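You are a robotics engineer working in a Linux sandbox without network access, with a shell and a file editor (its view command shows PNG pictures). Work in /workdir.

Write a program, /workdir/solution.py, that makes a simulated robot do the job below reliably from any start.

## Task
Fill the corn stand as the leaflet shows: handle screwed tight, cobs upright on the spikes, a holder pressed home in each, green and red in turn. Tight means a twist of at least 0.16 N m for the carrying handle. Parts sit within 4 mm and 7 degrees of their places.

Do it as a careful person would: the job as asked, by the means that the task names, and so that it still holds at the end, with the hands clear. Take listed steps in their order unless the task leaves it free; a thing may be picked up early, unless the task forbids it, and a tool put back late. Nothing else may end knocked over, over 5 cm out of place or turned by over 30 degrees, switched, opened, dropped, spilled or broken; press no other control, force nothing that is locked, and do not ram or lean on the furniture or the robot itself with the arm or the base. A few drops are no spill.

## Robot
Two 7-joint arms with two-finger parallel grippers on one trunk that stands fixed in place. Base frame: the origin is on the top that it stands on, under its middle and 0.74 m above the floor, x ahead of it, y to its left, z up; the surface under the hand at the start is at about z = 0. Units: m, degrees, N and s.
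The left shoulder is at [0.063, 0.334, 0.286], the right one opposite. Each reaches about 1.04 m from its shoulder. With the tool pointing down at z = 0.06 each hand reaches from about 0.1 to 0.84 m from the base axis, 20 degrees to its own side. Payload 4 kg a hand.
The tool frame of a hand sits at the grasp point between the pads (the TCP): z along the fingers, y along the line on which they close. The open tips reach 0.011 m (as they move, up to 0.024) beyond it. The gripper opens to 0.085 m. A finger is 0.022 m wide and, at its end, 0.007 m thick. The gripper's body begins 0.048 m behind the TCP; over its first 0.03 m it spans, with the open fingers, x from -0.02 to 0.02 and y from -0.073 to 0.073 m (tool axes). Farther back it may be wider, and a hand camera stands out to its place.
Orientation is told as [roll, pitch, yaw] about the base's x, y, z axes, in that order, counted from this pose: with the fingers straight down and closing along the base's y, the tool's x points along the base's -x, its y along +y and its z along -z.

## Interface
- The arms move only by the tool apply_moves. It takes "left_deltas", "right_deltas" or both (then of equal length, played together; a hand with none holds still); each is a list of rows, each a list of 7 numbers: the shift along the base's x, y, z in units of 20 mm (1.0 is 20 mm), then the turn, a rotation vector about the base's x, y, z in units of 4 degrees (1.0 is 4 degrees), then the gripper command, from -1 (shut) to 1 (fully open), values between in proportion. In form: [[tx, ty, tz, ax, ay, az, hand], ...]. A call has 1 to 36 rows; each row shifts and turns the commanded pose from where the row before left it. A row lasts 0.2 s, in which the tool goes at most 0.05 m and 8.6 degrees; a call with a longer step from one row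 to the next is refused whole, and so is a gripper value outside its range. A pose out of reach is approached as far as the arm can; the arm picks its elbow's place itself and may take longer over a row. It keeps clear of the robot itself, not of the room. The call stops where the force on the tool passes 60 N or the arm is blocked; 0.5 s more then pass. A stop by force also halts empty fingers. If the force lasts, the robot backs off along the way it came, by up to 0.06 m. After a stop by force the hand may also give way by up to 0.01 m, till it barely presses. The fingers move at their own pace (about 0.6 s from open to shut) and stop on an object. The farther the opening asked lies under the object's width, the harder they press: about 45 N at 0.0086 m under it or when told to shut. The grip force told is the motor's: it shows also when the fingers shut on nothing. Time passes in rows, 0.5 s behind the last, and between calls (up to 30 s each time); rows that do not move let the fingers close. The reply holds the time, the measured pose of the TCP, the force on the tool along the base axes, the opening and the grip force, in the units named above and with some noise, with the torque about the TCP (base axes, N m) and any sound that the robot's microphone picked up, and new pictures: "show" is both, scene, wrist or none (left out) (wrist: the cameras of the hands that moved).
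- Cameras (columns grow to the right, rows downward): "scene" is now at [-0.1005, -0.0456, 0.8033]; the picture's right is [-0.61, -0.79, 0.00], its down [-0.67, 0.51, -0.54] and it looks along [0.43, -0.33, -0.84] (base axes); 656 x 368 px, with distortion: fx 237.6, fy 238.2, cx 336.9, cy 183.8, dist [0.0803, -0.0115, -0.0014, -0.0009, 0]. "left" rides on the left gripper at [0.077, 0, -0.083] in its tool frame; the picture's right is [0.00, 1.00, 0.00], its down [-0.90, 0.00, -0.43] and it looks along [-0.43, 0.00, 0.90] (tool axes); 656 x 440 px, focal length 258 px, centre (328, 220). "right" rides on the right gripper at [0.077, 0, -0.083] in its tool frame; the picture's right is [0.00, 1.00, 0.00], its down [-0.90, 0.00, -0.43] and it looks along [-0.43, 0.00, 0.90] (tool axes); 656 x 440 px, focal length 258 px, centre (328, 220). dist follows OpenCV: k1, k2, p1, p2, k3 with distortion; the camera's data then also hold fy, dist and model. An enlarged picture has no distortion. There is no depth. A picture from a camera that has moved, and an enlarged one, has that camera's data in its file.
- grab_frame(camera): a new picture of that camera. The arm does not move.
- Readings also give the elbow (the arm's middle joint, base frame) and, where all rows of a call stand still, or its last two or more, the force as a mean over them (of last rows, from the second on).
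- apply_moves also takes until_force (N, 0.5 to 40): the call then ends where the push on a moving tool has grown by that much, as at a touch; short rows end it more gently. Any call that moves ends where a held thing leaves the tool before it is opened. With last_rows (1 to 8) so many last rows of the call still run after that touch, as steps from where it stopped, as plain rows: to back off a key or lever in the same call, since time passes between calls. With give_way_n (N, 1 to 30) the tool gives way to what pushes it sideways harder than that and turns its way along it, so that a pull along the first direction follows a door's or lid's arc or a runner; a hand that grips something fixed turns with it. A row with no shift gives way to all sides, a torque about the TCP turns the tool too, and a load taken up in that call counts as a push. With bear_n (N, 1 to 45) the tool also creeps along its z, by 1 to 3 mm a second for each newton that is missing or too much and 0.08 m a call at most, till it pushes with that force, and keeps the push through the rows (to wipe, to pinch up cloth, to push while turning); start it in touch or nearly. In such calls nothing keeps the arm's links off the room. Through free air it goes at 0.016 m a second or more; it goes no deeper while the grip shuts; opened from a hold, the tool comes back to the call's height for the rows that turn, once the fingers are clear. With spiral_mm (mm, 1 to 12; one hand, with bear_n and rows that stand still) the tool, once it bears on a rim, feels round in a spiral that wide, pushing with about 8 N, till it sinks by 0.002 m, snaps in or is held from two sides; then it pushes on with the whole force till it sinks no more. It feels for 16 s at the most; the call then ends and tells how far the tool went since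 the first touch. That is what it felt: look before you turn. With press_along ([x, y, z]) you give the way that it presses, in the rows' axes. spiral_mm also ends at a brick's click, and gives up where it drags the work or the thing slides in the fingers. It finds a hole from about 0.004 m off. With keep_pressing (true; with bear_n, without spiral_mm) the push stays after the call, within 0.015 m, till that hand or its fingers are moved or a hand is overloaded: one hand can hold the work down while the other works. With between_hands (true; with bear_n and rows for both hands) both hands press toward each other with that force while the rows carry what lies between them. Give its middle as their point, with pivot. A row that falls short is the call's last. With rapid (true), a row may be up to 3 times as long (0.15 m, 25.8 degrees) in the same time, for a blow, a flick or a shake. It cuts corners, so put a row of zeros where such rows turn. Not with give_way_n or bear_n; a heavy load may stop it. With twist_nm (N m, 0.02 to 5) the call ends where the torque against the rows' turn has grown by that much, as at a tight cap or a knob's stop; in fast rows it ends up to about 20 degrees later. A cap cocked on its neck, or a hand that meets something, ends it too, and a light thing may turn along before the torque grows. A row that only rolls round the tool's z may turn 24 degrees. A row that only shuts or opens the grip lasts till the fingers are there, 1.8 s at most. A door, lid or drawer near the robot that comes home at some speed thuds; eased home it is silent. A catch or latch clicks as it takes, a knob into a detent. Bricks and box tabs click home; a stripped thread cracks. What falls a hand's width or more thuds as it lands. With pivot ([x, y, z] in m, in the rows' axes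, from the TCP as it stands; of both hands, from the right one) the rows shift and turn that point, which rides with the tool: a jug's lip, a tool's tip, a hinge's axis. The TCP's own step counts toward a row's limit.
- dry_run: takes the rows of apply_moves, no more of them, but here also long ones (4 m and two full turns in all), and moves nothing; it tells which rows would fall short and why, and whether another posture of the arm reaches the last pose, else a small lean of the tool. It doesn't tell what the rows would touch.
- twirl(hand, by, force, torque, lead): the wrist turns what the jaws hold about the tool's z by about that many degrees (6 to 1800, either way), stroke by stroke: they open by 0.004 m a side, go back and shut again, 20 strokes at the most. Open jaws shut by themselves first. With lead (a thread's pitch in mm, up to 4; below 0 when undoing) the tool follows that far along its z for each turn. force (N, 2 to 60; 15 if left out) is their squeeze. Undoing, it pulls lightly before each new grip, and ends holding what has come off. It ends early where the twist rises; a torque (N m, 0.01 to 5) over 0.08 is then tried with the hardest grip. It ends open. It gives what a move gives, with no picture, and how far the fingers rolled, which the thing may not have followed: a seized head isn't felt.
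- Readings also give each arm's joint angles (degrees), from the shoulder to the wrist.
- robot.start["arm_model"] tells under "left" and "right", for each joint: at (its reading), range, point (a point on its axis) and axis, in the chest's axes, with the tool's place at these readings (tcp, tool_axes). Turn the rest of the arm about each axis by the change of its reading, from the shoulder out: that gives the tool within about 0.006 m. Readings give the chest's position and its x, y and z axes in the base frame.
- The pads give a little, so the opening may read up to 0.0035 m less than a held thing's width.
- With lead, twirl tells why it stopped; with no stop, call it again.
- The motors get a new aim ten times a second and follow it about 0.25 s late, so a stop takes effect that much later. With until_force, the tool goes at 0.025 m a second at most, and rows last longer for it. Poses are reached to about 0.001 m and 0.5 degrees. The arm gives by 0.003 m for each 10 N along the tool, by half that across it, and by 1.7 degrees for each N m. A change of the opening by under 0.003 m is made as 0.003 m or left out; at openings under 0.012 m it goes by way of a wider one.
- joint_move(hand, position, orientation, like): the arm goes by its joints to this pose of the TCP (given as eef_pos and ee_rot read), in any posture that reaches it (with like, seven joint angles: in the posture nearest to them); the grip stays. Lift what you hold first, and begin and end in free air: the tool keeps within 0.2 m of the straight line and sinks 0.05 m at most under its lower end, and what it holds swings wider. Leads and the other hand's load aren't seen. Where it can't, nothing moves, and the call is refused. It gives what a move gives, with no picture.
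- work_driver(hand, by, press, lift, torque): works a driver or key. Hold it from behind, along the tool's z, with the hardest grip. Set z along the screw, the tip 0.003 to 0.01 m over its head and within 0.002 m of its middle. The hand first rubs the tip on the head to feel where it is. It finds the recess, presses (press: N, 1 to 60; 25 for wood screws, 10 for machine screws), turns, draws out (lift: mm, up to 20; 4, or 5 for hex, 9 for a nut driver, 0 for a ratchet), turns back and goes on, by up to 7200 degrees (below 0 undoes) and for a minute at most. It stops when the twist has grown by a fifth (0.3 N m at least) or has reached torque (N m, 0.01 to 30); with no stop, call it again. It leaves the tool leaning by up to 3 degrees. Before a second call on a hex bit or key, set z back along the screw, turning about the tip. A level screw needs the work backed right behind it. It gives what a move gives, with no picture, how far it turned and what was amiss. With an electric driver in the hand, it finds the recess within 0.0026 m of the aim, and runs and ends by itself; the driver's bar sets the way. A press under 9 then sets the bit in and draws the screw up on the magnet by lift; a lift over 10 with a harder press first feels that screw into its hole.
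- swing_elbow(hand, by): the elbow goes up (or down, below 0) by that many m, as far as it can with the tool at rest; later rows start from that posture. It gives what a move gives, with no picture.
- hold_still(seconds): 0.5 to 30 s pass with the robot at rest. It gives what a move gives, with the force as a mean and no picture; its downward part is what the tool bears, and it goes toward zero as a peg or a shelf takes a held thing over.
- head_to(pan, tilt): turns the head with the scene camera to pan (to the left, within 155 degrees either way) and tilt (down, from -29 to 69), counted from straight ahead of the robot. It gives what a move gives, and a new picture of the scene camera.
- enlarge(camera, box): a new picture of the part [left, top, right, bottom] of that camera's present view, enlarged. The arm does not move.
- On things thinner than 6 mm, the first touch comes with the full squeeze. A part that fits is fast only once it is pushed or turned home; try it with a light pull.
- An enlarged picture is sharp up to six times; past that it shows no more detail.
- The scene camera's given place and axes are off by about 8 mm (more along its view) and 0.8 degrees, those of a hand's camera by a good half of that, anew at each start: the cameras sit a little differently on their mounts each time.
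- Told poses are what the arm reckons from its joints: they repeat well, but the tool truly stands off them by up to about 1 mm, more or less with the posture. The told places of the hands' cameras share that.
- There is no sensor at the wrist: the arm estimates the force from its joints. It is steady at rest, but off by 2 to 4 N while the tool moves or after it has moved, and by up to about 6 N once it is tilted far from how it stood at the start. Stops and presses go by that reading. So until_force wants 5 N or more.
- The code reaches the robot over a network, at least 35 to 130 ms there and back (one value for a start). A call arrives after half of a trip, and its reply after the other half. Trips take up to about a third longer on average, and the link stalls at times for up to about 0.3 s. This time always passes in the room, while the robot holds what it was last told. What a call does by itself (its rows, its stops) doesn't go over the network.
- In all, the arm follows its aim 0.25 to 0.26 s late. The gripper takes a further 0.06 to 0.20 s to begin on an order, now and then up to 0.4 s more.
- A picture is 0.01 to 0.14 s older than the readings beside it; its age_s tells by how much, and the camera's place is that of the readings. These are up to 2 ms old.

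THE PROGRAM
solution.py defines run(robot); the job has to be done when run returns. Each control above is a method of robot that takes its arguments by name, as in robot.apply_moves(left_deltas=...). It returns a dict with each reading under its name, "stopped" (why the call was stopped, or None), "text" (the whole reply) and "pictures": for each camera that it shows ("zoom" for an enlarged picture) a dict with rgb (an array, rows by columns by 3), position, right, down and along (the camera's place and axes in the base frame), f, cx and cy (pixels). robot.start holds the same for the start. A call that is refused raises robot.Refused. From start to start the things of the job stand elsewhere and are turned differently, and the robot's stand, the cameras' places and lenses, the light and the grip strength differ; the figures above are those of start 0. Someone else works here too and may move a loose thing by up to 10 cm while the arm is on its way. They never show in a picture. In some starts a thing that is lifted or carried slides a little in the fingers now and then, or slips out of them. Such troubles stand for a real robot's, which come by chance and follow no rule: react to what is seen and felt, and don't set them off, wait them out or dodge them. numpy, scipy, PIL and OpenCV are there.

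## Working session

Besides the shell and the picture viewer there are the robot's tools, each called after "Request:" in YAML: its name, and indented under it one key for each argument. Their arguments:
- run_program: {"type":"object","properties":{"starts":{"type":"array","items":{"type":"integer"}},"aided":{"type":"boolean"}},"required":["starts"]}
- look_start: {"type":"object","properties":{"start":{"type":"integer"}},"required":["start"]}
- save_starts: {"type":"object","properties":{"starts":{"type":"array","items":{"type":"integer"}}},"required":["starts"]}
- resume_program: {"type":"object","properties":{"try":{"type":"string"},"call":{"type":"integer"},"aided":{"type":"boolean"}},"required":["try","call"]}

Start 0 reads:
t: 0.0
left_eef_pos: [0.5399, -0.0617, 0.3008]
left_ee_rot: [0.0, 0.0, 0.0]
left_ft_force: [0.0, 0.0, 0.0]
left_torque: [0.0, 0.0, 0.0]
left_opening: 0.0851
left_gripper_force: 0.0
left_joint angles: [34.6, 47.9, -15.5, 35.8, 11.6, 97.3, 136.3]
left_elbow: [0.319, 0.1581, 0.5689]
right_eef_pos: [0.0612, -0.6766, 0.3389]
right_ee_rot: [0.0, 0.1, 0.1]
right_ft_force: [0.0, 0.0, 0.0]
right_torque: [0.0, 0.0, 0.0]
right_opening: 0.0851
right_gripper_force: 0.1
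right_joint angles: [-84.3, 5.0, 6.2, 95.4, -0.4, 79.7, -89.4]
right_elbow: [0.0579, -0.367, 0.705]
chest position: [0.0001, -0.0001, 0.2857]
chest axes: [[1.0, 0.0, 0.0], [0.0, 1.0, 0.0], [0.0, 0.0, 1.0]]
head pan, tilt: [-37.5, 57.6]
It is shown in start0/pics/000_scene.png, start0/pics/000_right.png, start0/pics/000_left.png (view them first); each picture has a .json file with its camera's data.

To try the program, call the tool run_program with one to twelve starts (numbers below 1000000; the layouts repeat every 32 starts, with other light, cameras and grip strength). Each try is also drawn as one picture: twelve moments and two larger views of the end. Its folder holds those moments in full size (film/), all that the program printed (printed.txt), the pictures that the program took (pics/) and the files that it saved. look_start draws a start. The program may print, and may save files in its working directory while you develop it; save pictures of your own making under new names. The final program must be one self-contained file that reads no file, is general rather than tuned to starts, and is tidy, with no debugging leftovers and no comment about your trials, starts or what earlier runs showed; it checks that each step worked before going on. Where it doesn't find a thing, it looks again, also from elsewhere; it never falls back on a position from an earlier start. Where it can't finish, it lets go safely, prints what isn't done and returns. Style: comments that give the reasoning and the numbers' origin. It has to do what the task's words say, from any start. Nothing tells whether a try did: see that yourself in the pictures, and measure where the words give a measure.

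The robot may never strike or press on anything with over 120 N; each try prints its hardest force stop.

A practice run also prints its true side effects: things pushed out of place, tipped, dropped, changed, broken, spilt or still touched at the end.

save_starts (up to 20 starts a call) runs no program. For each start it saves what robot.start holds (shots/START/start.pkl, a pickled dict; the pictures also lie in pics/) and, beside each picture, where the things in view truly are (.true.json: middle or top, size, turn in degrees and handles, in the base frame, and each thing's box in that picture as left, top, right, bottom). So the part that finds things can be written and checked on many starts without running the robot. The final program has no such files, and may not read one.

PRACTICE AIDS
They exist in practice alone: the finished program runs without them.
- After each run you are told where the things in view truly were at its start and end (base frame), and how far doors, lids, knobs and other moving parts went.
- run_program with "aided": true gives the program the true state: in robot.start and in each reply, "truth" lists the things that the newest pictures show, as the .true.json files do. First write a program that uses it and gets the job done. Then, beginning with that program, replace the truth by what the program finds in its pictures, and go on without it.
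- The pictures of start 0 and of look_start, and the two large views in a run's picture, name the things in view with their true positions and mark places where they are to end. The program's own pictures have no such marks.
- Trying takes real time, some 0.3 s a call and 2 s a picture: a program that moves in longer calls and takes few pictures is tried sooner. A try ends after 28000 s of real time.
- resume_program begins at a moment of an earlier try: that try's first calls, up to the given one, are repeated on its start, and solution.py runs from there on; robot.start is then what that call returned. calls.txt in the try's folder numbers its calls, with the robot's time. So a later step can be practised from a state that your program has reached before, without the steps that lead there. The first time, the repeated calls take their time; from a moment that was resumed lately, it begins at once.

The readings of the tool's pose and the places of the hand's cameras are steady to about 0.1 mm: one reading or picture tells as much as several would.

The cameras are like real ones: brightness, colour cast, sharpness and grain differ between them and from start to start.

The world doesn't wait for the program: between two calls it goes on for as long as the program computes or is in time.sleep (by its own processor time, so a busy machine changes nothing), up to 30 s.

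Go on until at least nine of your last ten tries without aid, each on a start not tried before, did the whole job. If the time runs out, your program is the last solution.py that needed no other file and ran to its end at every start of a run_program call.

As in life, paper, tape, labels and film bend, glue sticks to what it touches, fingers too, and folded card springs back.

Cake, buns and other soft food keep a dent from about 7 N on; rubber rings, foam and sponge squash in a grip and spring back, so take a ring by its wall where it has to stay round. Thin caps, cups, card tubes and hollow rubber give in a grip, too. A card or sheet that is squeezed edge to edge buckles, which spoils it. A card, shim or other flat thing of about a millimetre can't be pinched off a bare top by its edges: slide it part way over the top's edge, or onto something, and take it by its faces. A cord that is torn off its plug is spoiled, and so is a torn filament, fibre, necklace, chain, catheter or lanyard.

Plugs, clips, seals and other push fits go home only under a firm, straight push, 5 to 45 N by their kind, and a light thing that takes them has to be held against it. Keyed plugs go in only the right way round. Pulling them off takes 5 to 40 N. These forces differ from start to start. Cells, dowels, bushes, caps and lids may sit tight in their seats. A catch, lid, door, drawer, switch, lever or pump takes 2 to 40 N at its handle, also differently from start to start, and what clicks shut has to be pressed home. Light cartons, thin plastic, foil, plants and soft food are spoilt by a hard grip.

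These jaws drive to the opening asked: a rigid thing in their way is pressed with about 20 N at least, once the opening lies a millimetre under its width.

```bash
cd /workdir; ls -laR . | head -50; cat start0/pics/*.json
```

```text
.:
total 16
drwxr-xr-x  4 agent agent 4096 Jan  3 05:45 .
drwxr-xr-x 22 root  root  4096 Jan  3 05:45 ..
drwxr-xr-x  2 agent agent 4096 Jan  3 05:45 pics
drwxr-xr-x  3 agent agent 4096 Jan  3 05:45 start0

./pics:
total 8
drwxr-xr-x 2 agent agent 4096 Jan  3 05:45 .
drwxr-xr-x 4 agent agent 4096 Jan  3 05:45 ..

./start0:
total 12
drwxr-xr-x 3 agent agent 4096 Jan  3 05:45 .
drwxr-xr-x 4 agent agent 4096 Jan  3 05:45 ..
drwxr-xr-x 2 agent agent 4096 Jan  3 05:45 pics

./start0/pics:
total 1240
drwxr-xr-x 2 agent agent   4096 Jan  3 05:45 .
drwxr-xr-x 3 agent agent   4096 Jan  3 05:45 ..
-rw-r--r-- 1 agent agent    194 Jan  1  1970 000_left.json
-rw-r--r-- 1 agent agent 402449 Jan  1  1970 000_left.png
-rw-r--r-- 1 agent agent    197 Jan  1  1970 000_right.json
-rw-r--r-- 1 agent agent 449297 Jan  1  1970 000_right.png
-rw-r--r-- 1 agent agent    281 Jan  1  1970 000_scene.json
-rw-r--r-- 1 agent agent 390985 Jan  1  1970 000_scene.png
{"position": [0.4634, -0.062, 0.3837], "right": [-0.0, 1.0, -0.0015], "down": [0.9022, 0.0007, 0.4314], "along": [0.4314, -0.0012, -0.9022], "f": 257.6, "cx": 328.0, "cy": 220.0, "age_s": 0.037}{"position": [-0.0156, -0.6763, 0.4223], "right": [-0.0014, 1.0, -0.0013], "down": [0.903, 0.0018, 0.4298], "along": [0.4298, -0.0006, -0.903], "f": 257.6, "cx": 328.0, "cy": 220.0, "age_s": 0.018}{"position": [-0.1005, -0.0456, 0.8033], "right": [-0.6081, -0.7939, 0.0], "down": [-0.6703, 0.5135, -0.5357], "along": [0.4253, -0.3258, -0.8444], "f": 237.6, "cx": 336.9, "cy": 183.8, "fy": 238.2, "dist": [0.0803, -0.0115, -0.0014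, -0.0009, 0], "model": "radial", "age_s": 0.021}
```

View /workdir/start0/pics/000_scene.png

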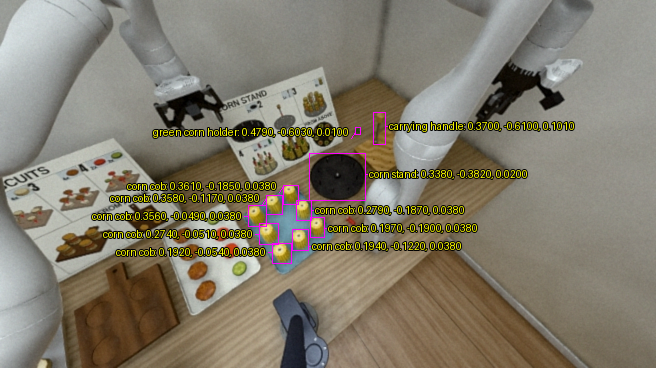

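View /workdir/start0/pics/000_right.png

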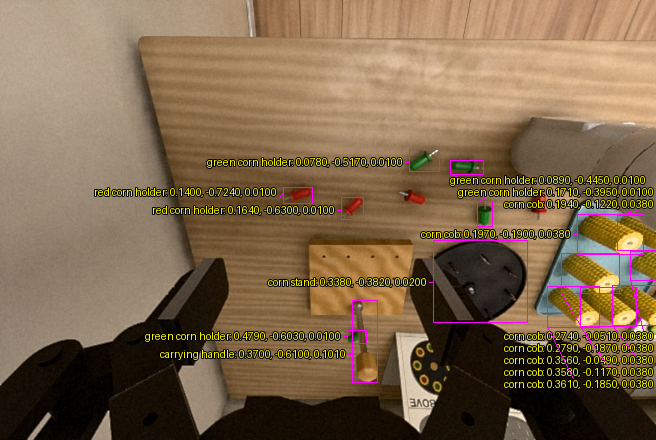

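View /workdir/start0/pics/000_left.png

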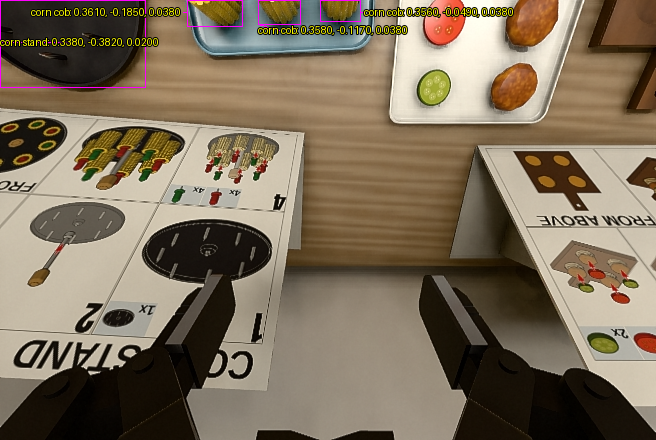

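Request:
save_starts:
  starts: [0,1,2,3,4,5,6,7,8,9,10,11,12,13,14,15]

```text
shots/0: start.pkl, pics/000_scene.true.json, pics/000_right.true.json, pics/000_left.true.json
shots/1: start.pkl, pics/000_scene.true.json, pics/000_right.true.json, pics/000_left.true.json
shots/2: start.pkl, pics/000_scene.true.json, pics/000_right.true.json, pics/000_left.true.json
shots/3: start.pkl, pics/000_scene.true.json, pics/000_right.true.json, pics/000_left.true.json
shots/4: start.pkl, pics/000_scene.true.json, pics/000_right.true.json, pics/000_left.true.json
shots/5: start.pkl, pics/000_scene.true.json, pics/000_right.true.json, pics/000_left.true.json
shots/6: start.pkl, pics/000_scene.true.json, pics/000_right.true.json, pics/000_left.true.json
shots/7: start.pkl, pics/000_scene.true.json, pics/000_right.true.json, pics/000_left.true.json
shots/8: start.pkl, pics/000_scene.true.json, pics/000_right.true.json, pics/000_left.true.json
shots/9: start.pkl, pics/000_scene.true.json, pics/000_right.true.json, pics/000_left.true.json
shots/10: start.pkl, pics/000_scene.true.json, pics/000_right.true.json, pics/000_left.true.json
shots/11: start.pkl, pics/000_scene.true.json, pics/000_right.true.json, pics/000_left.true.json
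shots/12: start.pkl, pics/000_scene.true.json, pics/000_right.true.json, pics/000_left.true.json
shots/13: start.pkl, pics/000_scene.true.json, pics/000_right.true.json, pics/000_left.true.json
shots/14: start.pkl, pics/000_scene.true.json, pics/000_right.true.json, pics/000_left.true.json
shots/15: start.pkl, pics/000_scene.true.json, pics/000_right.true.json, pics/000_left.true.json
```

```bash
cd /workdir; ls -R shots | head -30; cat shots/0/pics/*.true.json; nproc; free -g; python3 -c "import cv2, numpy, scipy; print(cv2.__version__, numpy.__version__, scipy.__version__)"; python3 --version; pip list 2>/dev/null
```

```text
shots:
0
1
10
11
12
13
14
15
2
3
4
5
6
7
8
9

shots/0:
pics
start.pkl

shots/0/pics:
000_left.json
000_left.png
000_left.true.json
000_right.json
000_right.png
000_right.true.json
000_scene.json
{"time_s": 0.0, "things": [{"name": "corn stand", "centre": [0.338, -0.382, 0.02], "size": [0.22, 0.22, 0.039], "yaw": -5.0, "tilt": 0, "foot_top_z": [0.0, 0.039], "box": [0, 0, 145, 87]}, {"name": "corn cob", "centre": [0.192, -0.054, 0.038], "size": [0.045, 0.045, 0.068], "yaw": -88.0, "tilt": 0, "foot_top_z": [0.004, 0.072]}, {"name": "corn cob", "centre": [0.194, -0.122, 0.038], "size": [0.045, 0.045, 0.068], "yaw": -48.0, "tilt": 0, "foot_top_z": [0.004, 0.072]}, {"name": "corn cob", "centre": [0.197, -0.19, 0.038], "size": [0.045, 0.045, 0.068], "yaw": -8.0, "tilt": 0, "foot_top_z": [0.004, 0.072]}, {"name": "corn cob", "centre": [0.274, -0.051, 0.038], "size": [0.045, 0.045, 0.068], "yaw": 32.0, "tilt": 0, "foot_top_z": [0.004, 0.072]}, {"name": "corn cob", "centre": [0.279, -0.187, 0.038], "size": [0.045, 0.045, 0.068], "yaw": 72.0, "tilt": 0, "foot_top_z": [0.004, 0.072]}, {"name": "corn cob", "centre": [0.356, -0.049, 0.038], "size": [0.045, 0.045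, 0.068], "yaw": 112.0, "tilt": 0, "foot_top_z": [0.004, 0.072], "box": [320, 0, 360, 21]}, {"name": "corn cob", "centre": [0.358, -0.117, 0.038], "size": [0.045, 0.045, 0.068], "yaw": 152.0, "tilt": 0, "foot_top_z": [0.004, 0.072], "box": [258, 0, 300, 24]}, {"name": "corn cob", "centre": [0.361, -0.185, 0.038], "size": [0.045, 0.045, 0.068], "yaw": -168.0, "tilt": 0, "foot_top_z": [0.004, 0.072], "box": [187, 0, 242, 26]}, {"name": "carrying handle", "centre": [0.37, -0.61, 0.101], "size": [0.032, 0.032, 0.153], "yaw": 90.0, "tilt": 0, "foot_top_z": [0.024, 0.177]}, {"name": "green corn holder", "centre": [0.078, -0.517, 0.01], "size": [0.022, 0.022, 0.051], "yaw": -102.0, "tilt": 97, "foot_top_z": [-0.005, 0.026]}, {"name": "green corn holder", "centre": [0.171, -0.395, 0.01], "size": [0.022, 0.022, 0.051], "yaw": -7.0, "tilt": 97, "foot_top_z": [-0.004, 0.025]}, {"name": "green corn holder", "centre": [0.479, -0.603, 0.01], "size": [0.022, 0.022, 0.051], "yaw": -100.0, "tilt": 97, "foot_top_z": [-0.005, 0.026]}, {"name": "green corn holder", "centre": [0.089, -0.445, 0.01], "size": [0.022, 0.022, 0.051], "yaw": -148.0, "tilt": 97, "foot_top_z": [-0.005, 0.026]}, {"name": "red corn holder", "centre": [0.164, -0.63, 0.01], "size": [0.022, 0.022, 0.051], "yaw": -171.0, "tilt": 97, "foot_top_z": [-0.005, 0.026]}, {"name": "red corn holder", "centre": [0.14, -0.724, 0.01], "size": [0.022, 0.022, 0.051], "yaw": 161.0, "tilt": 97, "foot_top_z": [-0.005, 0.026]}]}{"time_s": 0.0, "things": [{"name": "corn stand", "centre": [0.338, -0.382, 0.02], "size": [0.22, 0.22, 0.039], "yaw": -5.0, "tilt": 0, "foot_top_z": [0.0, 0.039], "box": [433, 240, 527, 322]}, {"name": "corn cob", "centre": [0.192, -0.054, 0.038], "size": [0.045, 0.045, 0.068], "yaw": -88.0, "tilt": 0, "foot_top_z":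 [0.004, 0.072]}, {"name": "corn cob", "centre": [0.194, -0.122, 0.038], "size": [0.045, 0.045, 0.068], "yaw": -48.0, "tilt": 0, "foot_top_z": [0.004, 0.072], "box": [617, 215, 656, 250]}, {"name": "corn cob", "centre": [0.197, -0.19, 0.038], "size": [0.045, 0.045, 0.068], "yaw": -8.0, "tilt": 0, "foot_top_z": [0.004, 0.072], "box": [577, 214, 643, 254]}, {"name": "corn cob", "centre": [0.274, -0.051, 0.038], "size": [0.045, 0.045, 0.068], "yaw": 32.0, "tilt": 0, "foot_top_z": [0.004, 0.072], "box": [630, 251, 656, 280]}, {"name": "corn cob", "centre": [0.279, -0.187, 0.038], "size": [0.045, 0.045, 0.068], "yaw": 72.0, "tilt": 0, "foot_top_z": [0.004, 0.072], "box": [561, 253, 619, 293]}, {"name": "corn cob", "centre": [0.356, -0.049, 0.038], "size": [0.045, 0.045, 0.068], "yaw": 112.0, "tilt": 0, "foot_top_z": [0.004, 0.072], "box": [612, 285, 656, 325]}, {"name": "corn cob", "centre": [0.358, -0.117, 0.038], "size": [0.045, 0.045, 0.068], "yaw": 152.0, "tilt": 0, "foot_top_z": [0.004, 0.072], "box": [580, 287, 636, 326]}, {"name": "corn cob", "centre": [0.361, -0.185, 0.038], "size": [0.045, 0.045, 0.068], "yaw": -168.0, "tilt": 0, "foot_top_z": [0.004, 0.072], "box": [547, 286, 599, 327]}, {"name": "carrying handle", "centre": [0.37, -0.61, 0.101], "size": [0.032, 0.032, 0.153], "yaw": 90.0, "tilt": 0, "foot_top_z": [0.024, 0.177], "box": [352, 300, 377, 382]}, {"name": "green corn holder", "centre": [0.078, -0.517, 0.01], "size": [0.022, 0.022, 0.051], "yaw": -102.0, "tilt": 97, "foot_top_z": [-0.005, 0.026], "box": [409, 149, 439, 171]}, {"name": "green corn holder", "centre": [0.171, -0.395, 0.01], "size": [0.022, 0.022, 0.051], "yaw": -7.0, "tilt": 97, "foot_top_z": [-0.004, 0.025], "box": [477, 201, 492, 226]}, {"name": "green corn holder", "centre": [0.479, -0.603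, 0.01], "size": [0.022, 0.022, 0.051], "yaw": -100.0, "tilt": 97, "foot_top_z": [-0.005, 0.026], "box": [347, 330, 366, 343]}, {"name": "green corn holder", "centre": [0.089, -0.445, 0.01], "size": [0.022, 0.022, 0.051], "yaw": -148.0, "tilt": 97, "foot_top_z": [-0.005, 0.026], "box": [450, 160, 483, 174]}, {"name": "red corn holder", "centre": [0.164, -0.63, 0.01], "size": [0.022, 0.022, 0.051], "yaw": -171.0, "tilt": 97, "foot_top_z": [-0.005, 0.026], "box": [341, 197, 363, 219]}, {"name": "red corn holder", "centre": [0.14, -0.724, 0.01], "size": [0.022, 0.022, 0.051], "yaw": 161.0, "tilt": 97, "foot_top_z": [-0.005, 0.026], "box": [283, 187, 312, 203]}]}{"time_s": 0.0, "things": [{"name": "corn stand", "centre": [0.338, -0.382, 0.02], "size": [0.22, 0.22, 0.039], "yaw": -5.0, "tilt": 0, "foot_top_z": [0.0, 0.039], "box": [309, 153, 365, 200]}, {"name": "corn cob", "centre": [0.192, -0.054, 0.038], "size": [0.045, 0.045, 0.068], "yaw": -88.0, "tilt": 0, "foot_top_z": [0.004, 0.072], "box": [272, 243, 291, 263]}, {"name": "corn cob", "centre": [0.194, -0.122, 0.038], "size": [0.045, 0.045, 0.068], "yaw": -48.0, "tilt": 0, "foot_top_z": [0.004, 0.072], "box": [292, 229, 308, 250]}, {"name": "corn cob", "centre": [0.197, -0.19, 0.038], "size": [0.045, 0.045, 0.068], "yaw": -8.0, "tilt": 0, "foot_top_z": [0.004, 0.072], "box": [310, 217, 324, 237]}, {"name": "corn cob", "centre": [0.274, -0.051, 0.038], "size": [0.045, 0.045, 0.068], "yaw": 32.0, "tilt": 0, "foot_top_z": [0.004, 0.072], "box": [259, 223, 278, 244]}, {"name": "corn cob", "centre": [0.279, -0.187, 0.038], "size": [0.045, 0.045, 0.068], "yaw": 72.0, "tilt": 0, "foot_top_z": [0.004, 0.072], "box": [296, 200, 311, 220]}, {"name": "corn cob", "centre": [0.356, -0.049, 0.038], "size": [0.045, 0.045, 0.068], "yaw":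 112.0, "tilt": 0, "foot_top_z": [0.004, 0.072], "box": [248, 205, 266, 226]}, {"name": "corn cob", "centre": [0.358, -0.117, 0.038], "size": [0.045, 0.045, 0.068], "yaw": 152.0, "tilt": 0, "foot_top_z": [0.004, 0.072], "box": [266, 195, 282, 214]}, {"name": "corn cob", "centre": [0.361, -0.185, 0.038], "size": [0.045, 0.045, 0.068], "yaw": -168.0, "tilt": 0, "foot_top_z": [0.004, 0.072], "box": [283, 185, 298, 204]}, {"name": "carrying handle", "centre": [0.37, -0.61, 0.101], "size": [0.032, 0.032, 0.153], "yaw": 90.0, "tilt": 0, "foot_top_z": [0.024, 0.177], "box": [373, 112, 385, 144]}, {"name": "green corn holder", "centre": [0.078, -0.517, 0.01], "size": [0.022, 0.022, 0.051], "yaw": -102.0, "tilt": 97, "foot_top_z": [-0.005, 0.026]}, {"name": "green corn holder", "centre": [0.171, -0.395, 0.01], "size": [0.022, 0.022, 0.051], "yaw": -7.0, "tilt": 97, "foot_top_z": [-0.004, 0.025]}, {"name": "green corn holder", "centre": [0.479, -0.603, 0.01], "size": [0.022, 0.022, 0.051], "yaw": -100.0, "tilt": 97, "foot_top_z": [-0.005, 0.026], "box": [355, 127, 360, 134]}, {"name": "green corn holder", "centre": [0.089, -0.445, 0.01], "size": [0.022, 0.022, 0.051], "yaw": -148.0, "tilt": 97, "foot_top_z": [-0.005, 0.026]}, {"name": "red corn holder", "centre": [0.164, -0.63, 0.01], "size": [0.022, 0.022, 0.051], "yaw": -171.0, "tilt": 97, "foot_top_z": [-0.005, 0.026]}, {"name": "red corn holder", "centre": [0.14, -0.724, 0.01], "size": [0.022, 0.022, 0.051], "yaw": 161.0, "tilt": 97, "foot_top_z": [-0.005, 0.026]}]}2
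               total        used        free      shared  buff/cache   available
Mem:               3           0           3           0           0           3
Swap:              0           0           0
4.12.0 2.3.5 1.16.1
Python 3.13.15
```

Request:
save_starts:
  starts: [16,17,18,19,20,21,22,23,24,25,26,27,28,29,30,31]

```text
shots/16: start.pkl, pics/000_scene.true.json, pics/000_right.true.json, pics/000_left.true.json
shots/17: start.pkl, pics/000_scene.true.json, pics/000_right.true.json, pics/000_left.true.json
shots/18: start.pkl, pics/000_scene.true.json, pics/000_right.true.json, pics/000_left.true.json
shots/19: start.pkl, pics/000_scene.true.json, pics/000_right.true.json, pics/000_left.true.json
shots/20: start.pkl, pics/000_scene.true.json, pics/000_right.true.json, pics/000_left.true.json
shots/21: start.pkl, pics/000_scene.true.json, pics/000_right.true.json, pics/000_left.true.json
shots/22: start.pkl, pics/000_scene.true.json, pics/000_right.true.json, pics/000_left.true.json
shots/23: start.pkl, pics/000_scene.true.json, pics/000_right.true.json, pics/000_left.true.json
shots/24: start.pkl, pics/000_scene.true.json, pics/000_right.true.json, pics/000_left.true.json
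shots/25: start.pkl, pics/000_scene.true.json, pics/000_right.true.json, pics/000_left.true.json
shots/26: start.pkl, pics/000_scene.true.json, pics/000_right.true.json, pics/000_left.true.json
shots/27: start.pkl, pics/000_scene.true.json, pics/000_right.true.json, pics/000_left.true.json
shots/28: start.pkl, pics/000_scene.true.json, pics/000_right.true.json, pics/000_left.true.json
shots/29: start.pkl, pics/000_scene.true.json, pics/000_right.true.json, pics/000_left.true.json
shots/30: start.pkl, pics/000_scene.true.json, pics/000_right.true.json, pics/000_left.true.json
shots/31: start.pkl, pics/000_scene.true.json, pics/000_right.true.json, pics/000_left.true.json
```

```bash
cd /workdir; python3 -c "
import pickle,pprint
s=pickle.load(open('shots/0/start.pkl','rb'))
for k,v in s.items():
    if k=='pictures':
        for c,p in v.items(): print(c,{a:(b if a!='rgb' else b.shape) for a,b in p.items()})
    else: print(k, v)
"
python3 -c "
from PIL import Image
for g in range(0,16,8):
    W=Image.new('RGB',(656*2,368*4))
    for i in range(8):
        W.paste(Image.open(f'shots/{g+i}/pics/000_scene.png'),(656*(i%2),368*(i//2)))
    W.save(f'/tmp/m{g}.png')
"
```

```text
stopped None
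text t: 0.0
left_eef_pos: [0.5399, -0.0617, 0.3008]
left_ee_rot: [0.0, 0.0, 0.0]
left_ft_force: [0.0, 0.0, 0.0]
left_torque: [0.0, 0.0, 0.0]
left_opening: 0.0851
left_gripper_force: 0.0
left_joint angles: [34.6, 47.9, -15.5, 35.8, 11.6, 97.3, 136.3]
left_elbow: [0.319, 0.1581, 0.5689]
right_eef_pos: [0.0612, -0.6766, 0.3389]
right_ee_rot: [0.0, 0.1, 0.1]
right_ft_force: [0.0, 0.0, 0.0]
right_torque: [0.0, 0.0, 0.0]
right_opening: 0.0851
right_gripper_force: 0.1
right_joint angles: [-84.3, 5.0, 6.2, 95.4, -0.4, 79.7, -89.4]
right_elbow: [0.0579, -0.367, 0.705]
chest position: [0.0001, -0.0001, 0.2857]
chest axes: [[1.0, 0.0, 0.0], [0.0, 1.0, 0.0], [0.0, 0.0, 1.0]]
head pan, tilt: [-37.5, 57.6]
t 0.0
left_eef_pos [0.5399, -0.0617, 0.3008]
left_ee_rot [0.0, 0.0, 0.0]
left_ft_force [0.0, 0.0, 0.0]
left_torque [0.0, 0.0, 0.0]
left_opening 0.0851
left_gripper_force 0.0
left_joint angles [34.6, 47.9, -15.5, 35.8, 11.6, 97.3, 136.3]
left_elbow [0.319, 0.1581, 0.5689]
right_eef_pos [0.0612, -0.6766, 0.3389]
right_ee_rot [0.0, 0.1, 0.1]
right_ft_force [0.0, 0.0, 0.0]
right_torque [0.0, 0.0, 0.0]
right_opening 0.0851
right_gripper_force 0.1
right_joint angles [-84.3, 5.0, 6.2, 95.4, -0.4, 79.7, -89.4]
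right_elbow [0.0579, -0.367, 0.705]
chest position [0.0001, -0.0001, 0.2857]
chest axes [[1.0, 0.0, 0.0], [0.0, 1.0, 0.0], [0.0, 0.0, 1.0]]
head pan, tilt [-37.5, 57.6]
scene {'position': array([-0.1005, -0.0456,  0.8033]), 'right': array([-0.6081, -0.7939,  0.    ]), 'down': array([-0.6703,  0.5135, -0.5357]), 'along': array([ 0.4253, -0.3258, -0.8444]), 'f': 237.6, 'cx': 336.9, 'cy': 183.8, 'fy': 238.2, 'dist': array([ 0.0803, -0.0115, -0.0014, -0.0009,  0.    ]), 'model': 'radial', 'age_s': 0.021, 'rgb': (368, 656, 3)}
right {'position': array([-0.0156, -0.6763,  0.4223]), 'right': array([-0.0014,  1.    , -0.0013]), 'down': array([0.903 , 0.0018, 0.4298]), 'along': array([ 4.298e-01, -6.000e-04, -9.030e-01]), 'f': 257.6, 'cx': 328.0, 'cy': 220.0, 'age_s': 0.018, 'rgb': (440, 656, 3)}
left {'position': array([ 0.4634, -0.062 ,  0.3837]), 'right': array([-0.    ,  1.    , -0.0015]), 'down': array([9.022e-01, 7.000e-04, 4.314e-01]), 'along': array([ 0.4314, -0.0012, -0.9022]), 'f': 257.6, 'cx': 328.0, 'cy': 220.0, 'age_s': 0.037, 'rgb': (440, 656, 3)}
arm_model {'left': {'at': [34.58, 47.86, -15.54, 35.82, 11.55, 97.27, 136.32], 'range': [[-175.0, 175.0], [-126.0, 126.0], [-175.0, 175.0], [2.0, 145.0], [-175.0, 175.0], [-117.0, 117.0], [-175.0, 175.0]], 'point': [[0.06, 0.33, -0.1283], [0.0631, 0.3344, 0.0], [0.1951, 0.2511, 0.1412], [0.3191, 0.1582, 0.2836], [0.4642, 0.011, 0.3111], [0.5401, -0.0617, 0.3245], [0.5399, -0.0617, 0.157]], 'axis': [[0.0, 0.0, -1.0], [0.5676, 0.8233, 0.0], [0.6105, -0.4208, 0.671], [0.6948, 0.6912, -0.1986], [0.7175, -0.685, 0.1259], [0.6905, 0.7233, 0.0], [-0.0004, 0.0004, -1.0]], 'slides': [False, False, False, False, False, False, False], 'tcp': [0.5399, -0.0617, 0.015], 'tool_axes': [[-1.0, -0.0002, 0.0004], [-0.0002, 1.0, 0.0004], [-0.0004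, 0.0004, -1.0]]}, 'right': {'at': [-84.28, 4.95, 6.19, 95.42, -0.41, 79.67, -89.38], 'range': [[-175.0, 175.0], [-126.0, 126.0], [-175.0, 175.0], [2.0, 145.0], [-175.0, 175.0], [-117.0, 117.0], [-175.0, 175.0]], 'point': [[0.06, -0.33, -0.1283], [0.0547, -0.3305, 0.0], [0.0501, -0.3492, 0.2096], [0.0583, -0.3674, 0.4192], [0.0627, -0.5725, 0.3817], [0.0619, -0.6767, 0.3626], [0.0617, -0.6766, 0.1952]], 'axis': [[0.0, 0.0, 1.0], [0.995, 0.0996, 0.0], [-0.0086, 0.0859, -0.9963], [0.9999, -0.0079, -0.0093], [0.0095, 0.9837, 0.1796], [1.0, -0.0092, -0.0023], [0.0023, -0.0004, 1.0]], 'slides': [False, False, False, False, False, False, False], 'tcp': [0.0613, -0.6765, 0.0531], 'tool_axes': [[-1.0, -0.0016, 0.0023], [-0.0016, 1.0, 0.0004], [-0.0023, 0.0004, -1.0]]}}
```

View /tmp/m0.png

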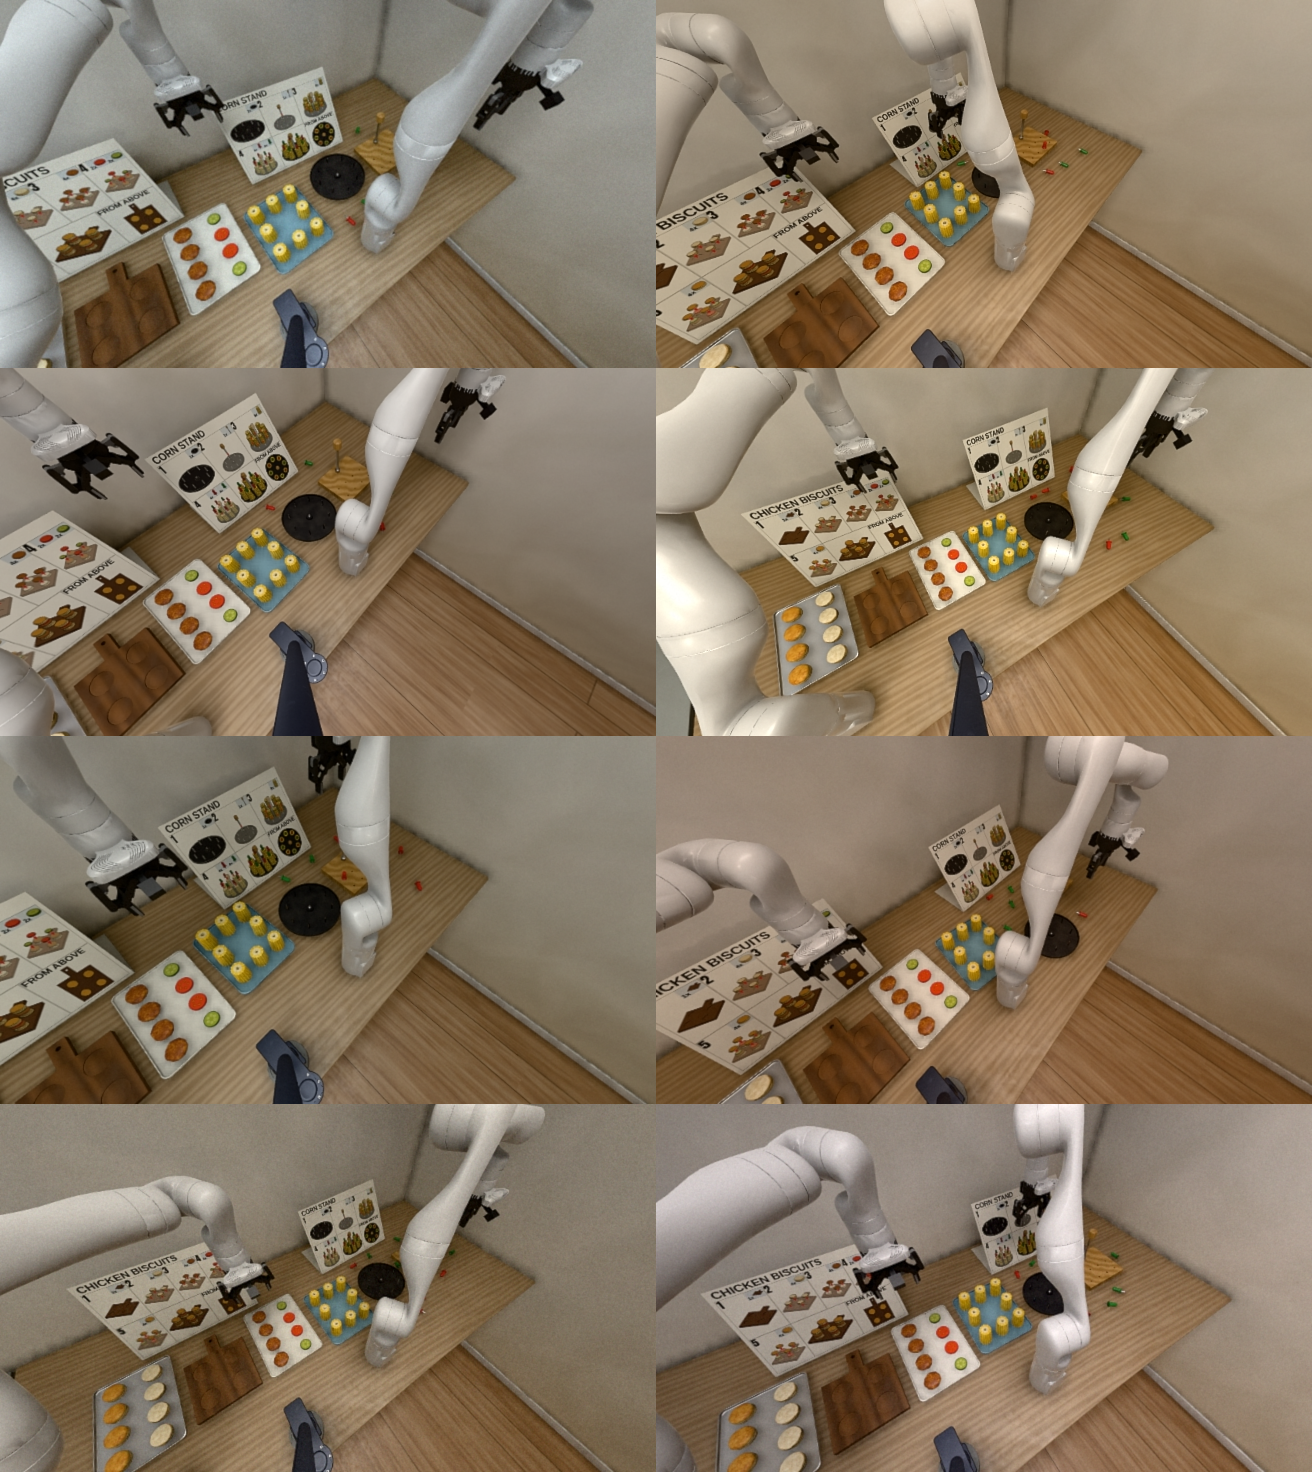

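```bash
cd /workdir; cat > stats.py <<'E'
import json,glob,pickle,numpy as np
from PIL import Image,ImageDraw
W=Image.new('RGB',(1100,800),'white');D=ImageDraw.Draw(W)
def P(x,y): return (100-y*1000, 700-x*1000)
for i in range(0,11):
    D.line([P(-.1,-i*.1),P(.7,-i*.1)],fill=(220,220,220)); D.text(P(-.05,-i*.1),f'{-i*.1:.1f}',fill='black')
for i in range(0,8):
    D.line([P(i*.1,.1),P(i*.1,-1)],fill=(220,220,220)); D.text(P(i*.1,.09),f'{i*.1:.1f}',fill='black')
for s in range(32):
    T={}
    for f in glob.glob(f'shots/{s}/pics/*.true.json'):
        for t in json.load(open(f))['things']:
            T[(t['name'],tuple(t['centre']))]=t
    st=pickle.load(open(f'shots/{s}/start.pkl','rb'))
    L=list(T.values())
    g=lambda n:[t for t in L if n in t['name']]
    cobs=np.array([t['centre'] for t in g('cob')])
    print(s,'stand',[(t['centre'],t['size'],t['yaw']) for t in g('stand')],'h',[(t['centre'],t['size']) for t in g('handle')],'cobs',len(cobs),cobs.mean(0).round(3),set(tuple(t['size']) for t in g('cob')),len(g('green')),len(g('red')),set((t['tilt'],t['centre'][2],tuple(t['size'])) for t in g('holder')),'R',st['right_eef_pos'],'L',st['left_eef_pos'])
    for t in L:
        c={'corn stand':'black','corn cob':'orange','carrying handle':'blue','green corn holder':'green','red corn holder':'red'}.get(t['name'],'magenta')
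        x,y=P(*t['centre'][:2]); D.ellipse([x-4,y-4,x+4,y+4],fill=c if t['tilt']>20 or 'holder' not in t['name'] else None,outline=c)
x,y=P(.06,-.33); D.ellipse([x-46,y-46,x+46,y+46],outline='gray')
W.save('/tmp/lay.png')
E
python3 stats.py
```

```text
0 stand [([0.338, -0.382, 0.02], [0.22, 0.22, 0.039], -5.0)] h [([0.37, -0.61, 0.101], [0.032, 0.032, 0.153])] cobs 8 [ 0.276 -0.119  0.038] {(0.045, 0.045, 0.068)} 4 2 {(97, 0.01, (0.022, 0.022, 0.051))} R [0.0612, -0.6766, 0.3389] L [0.5399, -0.0617, 0.3008]
1 stand [([0.31, -0.57, 0.02], [0.22, 0.22, 0.039], -90.0)] h [([0.37, -0.81, 0.101], [0.032, 0.032, 0.153])] cobs 8 [ 0.358 -0.326  0.038] {(0.045, 0.045, 0.068)} 4 2 {(97, 0.01, (0.022, 0.022, 0.051)), (0, 0.033, (0.022, 0.022, 0.051))} R [0.429, -0.4573, 0.2643] L [0.5377, -0.0824, 0.2988]
2 stand [([0.31, -0.37, 0.02], [0.22, 0.22, 0.039], -90.0)] h [([0.37, -0.61, 0.101], [0.032, 0.032, 0.153])] cobs 8 [ 0.286 -0.109  0.038] {(0.045, 0.045, 0.068)} 4 2 {(97, 0.01, (0.022, 0.022, 0.051))} R [0.065, -0.8014, 0.2485] L [0.543, -0.0079, 0.3323]
3 stand [([0.31, -0.57, 0.02], [0.22, 0.22, 0.039], -90.0)] h [([0.37, -0.81, 0.101], [0.032, 0.032, 0.153])] cobs 8 [ 0.32  -0.305  0.038] {(0.045, 0.045, 0.068)} 4 2 {(97, 0.01, (0.022, 0.022, 0.051)), (0, 0.033, (0.022, 0.022, 0.051))} R [0.2101, -0.7813, 0.2982] L [0.5434, -0.0081, 0.3117]
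4 stand [([0.308, -0.366, 0.02], [0.22, 0.22, 0.039], -90.0)] h [([0.37, -0.61, 0.101], [0.032, 0.032, 0.153])] cobs 8 [ 0.362 -0.124  0.038] {(0.045, 0.045, 0.068)} 3 3 {(97, 0.01, (0.022, 0.022, 0.051)), (0, 0.033, (0.022, 0.022, 0.051))} R [0.4129, -0.5882, 0.3233] L [0.3736, -0.0444, 0.3418]
5 stand [([0.09, -0.634, 0.02], [0.22, 0.22, 0.039], -90.0)] h [([0.32, -0.86, 0.101], [0.032, 0.032, 0.153])] cobs 8 [ 0.269 -0.376  0.038] {(0.045, 0.045, 0.068)} 3 3 {(97, 0.01, (0.022, 0.022, 0.051))} R [0.0692, -0.8054, 0.2478] L [0.3754, -0.0287, 0.2598]
6 stand [([0.31, -0.57, 0.02], [0.22, 0.22, 0.039], -90.0)] h [([0.37, -0.81, 0.101], [0.032, 0.032, 0.153])] cobs 8 [ 0.3   -0.323  0.038] {(0.045, 0.045, 0.068)} 4 2 {(97, 0.01, (0.022, 0.022, 0.051))} R [0.2076, -0.7817, 0.2736] L [0.3728, -0.0514, 0.2528]
7 stand [([0.31, -0.57, 0.02], [0.22, 0.22, 0.039], -90.0)] h [([0.37, -0.81, 0.101], [0.032, 0.032, 0.153])] cobs 8 [ 0.353 -0.315  0.038] {(0.045, 0.045, 0.068)} 4 2 {(97, 0.01, (0.022, 0.022, 0.051))} R [0.4878, -0.5723, 0.2559] L [0.3723, -0.0552, 0.3232]
8 stand [([0.26, -0.37, 0.02], [0.22, 0.22, 0.039], -90.0)] h [([0.32, -0.61, 0.101], [0.032, 0.032, 0.153])] cobs 8 [ 0.243 -0.131  0.038] {(0.045, 0.045, 0.068)} 3 3 {(97, 0.01, (0.022, 0.022, 0.051))} R [0.4231, -0.4996, 0.3281] L [0.4532, -0.0781, 0.3304]
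9 stand [([0.31, -0.57, 0.02], [0.22, 0.22, 0.039], -90.0)] h [([0.363, -0.798, 0.101], [0.032, 0.032, 0.153])] cobs 8 [ 0.362 -0.334  0.038] {(0.045, 0.045, 0.068)} 4 2 {(97, 0.01, (0.022, 0.022, 0.051))} R [0.4521, -0.5805, 0.2651] L [0.3743, -0.0433, 0.2363]
10 stand [([0.205, -0.58, 0.02], [0.22, 0.22, 0.039], 178.0)] h [([0.37, -0.81, 0.101], [0.032, 0.032, 0.153])] cobs 8 [ 0.307 -0.319  0.038] {(0.045, 0.045, 0.068)} 4 2 {(97, 0.01, (0.022, 0.022, 0.051))} R [0.1707, -0.6623, 0.339] L [0.3721, -0.0546, 0.2668]
11 stand [([0.31, -0.57, 0.02], [0.22, 0.22, 0.039], -90.0)] h [([0.381, -0.817, 0.101], [0.032, 0.032, 0.153])] cobs 8 [ 0.33  -0.308  0.038] {(0.045, 0.045, 0.068)} 4 2 {(97, 0.01, (0.022, 0.022, 0.051))} R [0.2056, -0.7808, 0.2634] L [0.5392, -0.0674, 0.2983]
12 stand [([0.282, -0.373, 0.02], [0.22, 0.22, 0.039], -90.0)] h [([0.37, -0.61, 0.101], [0.032, 0.032, 0.153])] cobs 8 [ 0.36  -0.125  0.038] {(0.045, 0.045, 0.068)} 4 2 {(97, 0.01, (0.022, 0.022, 0.051))} R [0.4112, -0.4738, 0.2724] L [0.3759, -0.0102, 0.277]
13 stand [([0.308, -0.568, 0.02], [0.22, 0.22, 0.039], -92.0)] h [([0.37, -0.81, 0.101], [0.032, 0.032, 0.153])] cobs 8 [ 0.348 -0.317  0.038] {(0.045, 0.045, 0.068)} 4 2 {(97, 0.01, (0.022, 0.022, 0.051))} R [0.3951, -0.4694, 0.2931] L [0.3687, -0.0712, 0.3428]
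14 stand [([0.31, -0.57, 0.02], [0.22, 0.22, 0.039], -90.0)] h [([0.343, -0.807, 0.101], [0.032, 0.032, 0.153])] cobs 8 [ 0.274 -0.322  0.038] {(0.045, 0.045, 0.068)} 4 2 {(97, 0.01, (0.022, 0.022, 0.051))} R [0.068, -0.6802, 0.3141] L [0.3725, -0.0548, 0.2439]
15 stand [([0.31, -0.37, 0.02], [0.22, 0.22, 0.039], -90.0)] h [([0.37, -0.61, 0.101], [0.032, 0.032, 0.153])] cobs 8 [ 0.327 -0.124  0.038] {(0.045, 0.045, 0.068)} 4 2 {(97, 0.01, (0.022, 0.022, 0.051))} R [0.2082, -0.7815, 0.2862] L [0.4516, -0.0857, 0.2969]
16 stand [([0.31, -0.37, 0.02], [0.22, 0.22, 0.039], -90.0)] h [([0.37, -0.61, 0.101], [0.032, 0.032, 0.153])] cobs 8 [ 0.348 -0.11   0.038] {(0.045, 0.045, 0.068)} 4 2 {(97, 0.01, (0.022, 0.022, 0.051))} R [0.209, -0.7819, 0.2932] L [0.3752, -0.022, 0.278]
17 stand [([0.31, -0.37, 0.02], [0.22, 0.22, 0.039], -90.0)] h [([0.37, -0.61, 0.101], [0.032, 0.032, 0.153])] cobs 8 [ 0.31  -0.118  0.038] {(0.045, 0.045, 0.068)} 4 2 {(97, 0.01, (0.022, 0.022, 0.051))} R [0.4704, -0.5139, 0.2687] L [0.5431, -0.0247, 0.3165]
18 stand [([0.31, -0.37, 0.02], [0.22, 0.22, 0.039], -90.0)] h [([0.37, -0.61, 0.101], [0.032, 0.032, 0.153])] cobs 8 [ 0.318 -0.119  0.038] {(0.045, 0.045, 0.068)} 4 2 {(97, 0.01, (0.022, 0.022, 0.051))} R [0.4058, -0.4703, 0.2745] L [0.4513, -0.0848, 0.2865]
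19 stand [([0.31, -0.37, 0.02], [0.22, 0.22, 0.039], -90.0)] h [([0.37, -0.61, 0.101], [0.032, 0.032, 0.153])] cobs 8 [ 0.286 -0.11   0.038] {(0.045, 0.045, 0.068)} 4 2 {(97, 0.01, (0.022, 0.022, 0.051))} R [0.0696, -0.8055, 0.2547] L [0.3757, -0.0265, 0.2651]
20 stand [([0.31, -0.37, 0.02], [0.22, 0.22, 0.039], -90.0)] h [([0.412, -0.61, 0.101], [0.032, 0.032, 0.153])] cobs 8 [ 0.342 -0.113  0.038] {(0.045, 0.045, 0.068)} 4 2 {(97, 0.01, (0.022, 0.022, 0.051))} R [0.3918, -0.4244, 0.3028] L [0.4535, -0.0757, 0.3449]
21 stand [([0.31, -0.57, 0.02], [0.22, 0.22, 0.039], -90.0)] h [([0.37, -0.81, 0.101], [0.032, 0.032, 0.153])] cobs 8 [ 0.342 -0.306  0.038] {(0.045, 0.045, 0.068)} 4 2 {(97, 0.01, (0.022, 0.022, 0.051))} R [0.1679, -0.6626, 0.3358] L [0.5434, -0.0047, 0.2953]
22 stand [([0.31, -0.37, 0.02], [0.22, 0.22, 0.039], -90.0)] h [([0.37, -0.61, 0.101], [0.032, 0.032, 0.153])] cobs 8 [ 0.326 -0.115  0.038] {(0.045, 0.045, 0.068)} 4 2 {(97, 0.01, (0.022, 0.022, 0.051))} R [0.2068, -0.7814, 0.3069] L [0.5408, -0.0518, 0.3405]
23 stand [([0.31, -0.37, 0.02], [0.22, 0.22, 0.039], -90.0)] h [([0.37, -0.61, 0.101], [0.032, 0.032, 0.153])] cobs 8 [ 0.284 -0.112  0.038] {(0.045, 0.045, 0.068)} 4 2 {(97, 0.01, (0.022, 0.022, 0.051))} R [0.1694, -0.6625, 0.315] L [0.3757, -0.0169, 0.2531]
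24 stand [([0.273, -0.368, 0.02], [0.22, 0.22, 0.039], -90.0)] h [([0.38, -0.605, 0.101], [0.032, 0.032, 0.153])] cobs 8 [ 0.305 -0.112  0.038] {(0.045, 0.045, 0.068)} 4 2 {(97, 0.01, (0.022, 0.022, 0.051))} R [0.4734, -0.5561, 0.2866] L [0.4529, -0.0761, 0.3388]
25 stand [([0.363, -0.569, 0.02], [0.22, 0.22, 0.039], 177.0)] h [([0.37, -0.81, 0.101], [0.032, 0.032, 0.153])] cobs 8 [ 0.322 -0.322  0.038] {(0.045, 0.045, 0.068)} 4 2 {(97, 0.01, (0.022, 0.022, 0.051))} R [0.4714, -0.6103, 0.2616] L [0.5426, -0.0101, 0.3311]
26 stand [([0.31, -0.37, 0.02], [0.22, 0.22, 0.039], -90.0)] h [([0.37, -0.61, 0.101], [0.032, 0.032, 0.153])] cobs 8 [ 0.36  -0.112  0.038] {(0.045, 0.045, 0.068)} 4 2 {(97, 0.01, (0.022, 0.022, 0.051))} R [0.0624, -0.6769, 0.3401] L [0.3759, -0.0153, 0.2531]
27 stand [([0.328, -0.585, 0.02], [0.22, 0.22, 0.039], -91.0)] h [([0.37, -0.81, 0.101], [0.032, 0.032, 0.153])] cobs 8 [ 0.283 -0.319  0.038] {(0.045, 0.045, 0.068)} 4 2 {(97, 0.01, (0.022, 0.022, 0.051))} R [0.0722, -0.8052, 0.2631] L [0.542, -0.0433, 0.2932]
28 stand [([0.31, -0.57, 0.02], [0.22, 0.22, 0.039], -90.0)] h [([0.37, -0.81, 0.101], [0.032, 0.032, 0.153])] cobs 8 [ 0.304 -0.322  0.038] {(0.045, 0.045, 0.068)} 4 2 {(97, 0.01, (0.022, 0.022, 0.051))} R [0.4138, -0.6222, 0.2583] L [0.4525, -0.0827, 0.2545]
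29 stand [([0.285, -0.377, 0.02], [0.22, 0.22, 0.039], 87.0)] h [([0.37, -0.61, 0.101], [0.032, 0.032, 0.153])] cobs 8 [ 0.245 -0.132  0.038] {(0.045, 0.045, 0.068)} 4 2 {(97, 0.01, (0.022, 0.022, 0.051))} R [0.072, -0.8052, 0.2736] L [0.5405, -0.0566, 0.317]
30 stand [([0.31, -0.37, 0.02], [0.22, 0.22, 0.039], -90.0)] h [([0.37, -0.61, 0.101], [0.032, 0.032, 0.153])] cobs 8 [ 0.364 -0.118  0.038] {(0.045, 0.045, 0.068)} 4 2 {(97, 0.01, (0.022, 0.022, 0.051)), (0, 0.033, (0.022, 0.022, 0.051))} R [0.2078, -0.7816, 0.286] L [0.3744, -0.0342, 0.2448]
31 stand [([0.253, -0.382, 0.02], [0.22, 0.22, 0.039], -5.0)] h [([0.37, -0.61, 0.101], [0.032, 0.032, 0.153])] cobs 8 [ 0.313 -0.122  0.038] {(0.045, 0.045, 0.068)} 4 2 {(97, 0.01, (0.022, 0.022, 0.051))} R [0.3752, -0.5019, 0.3222] L [0.5419, -0.039, 0.3079]
```

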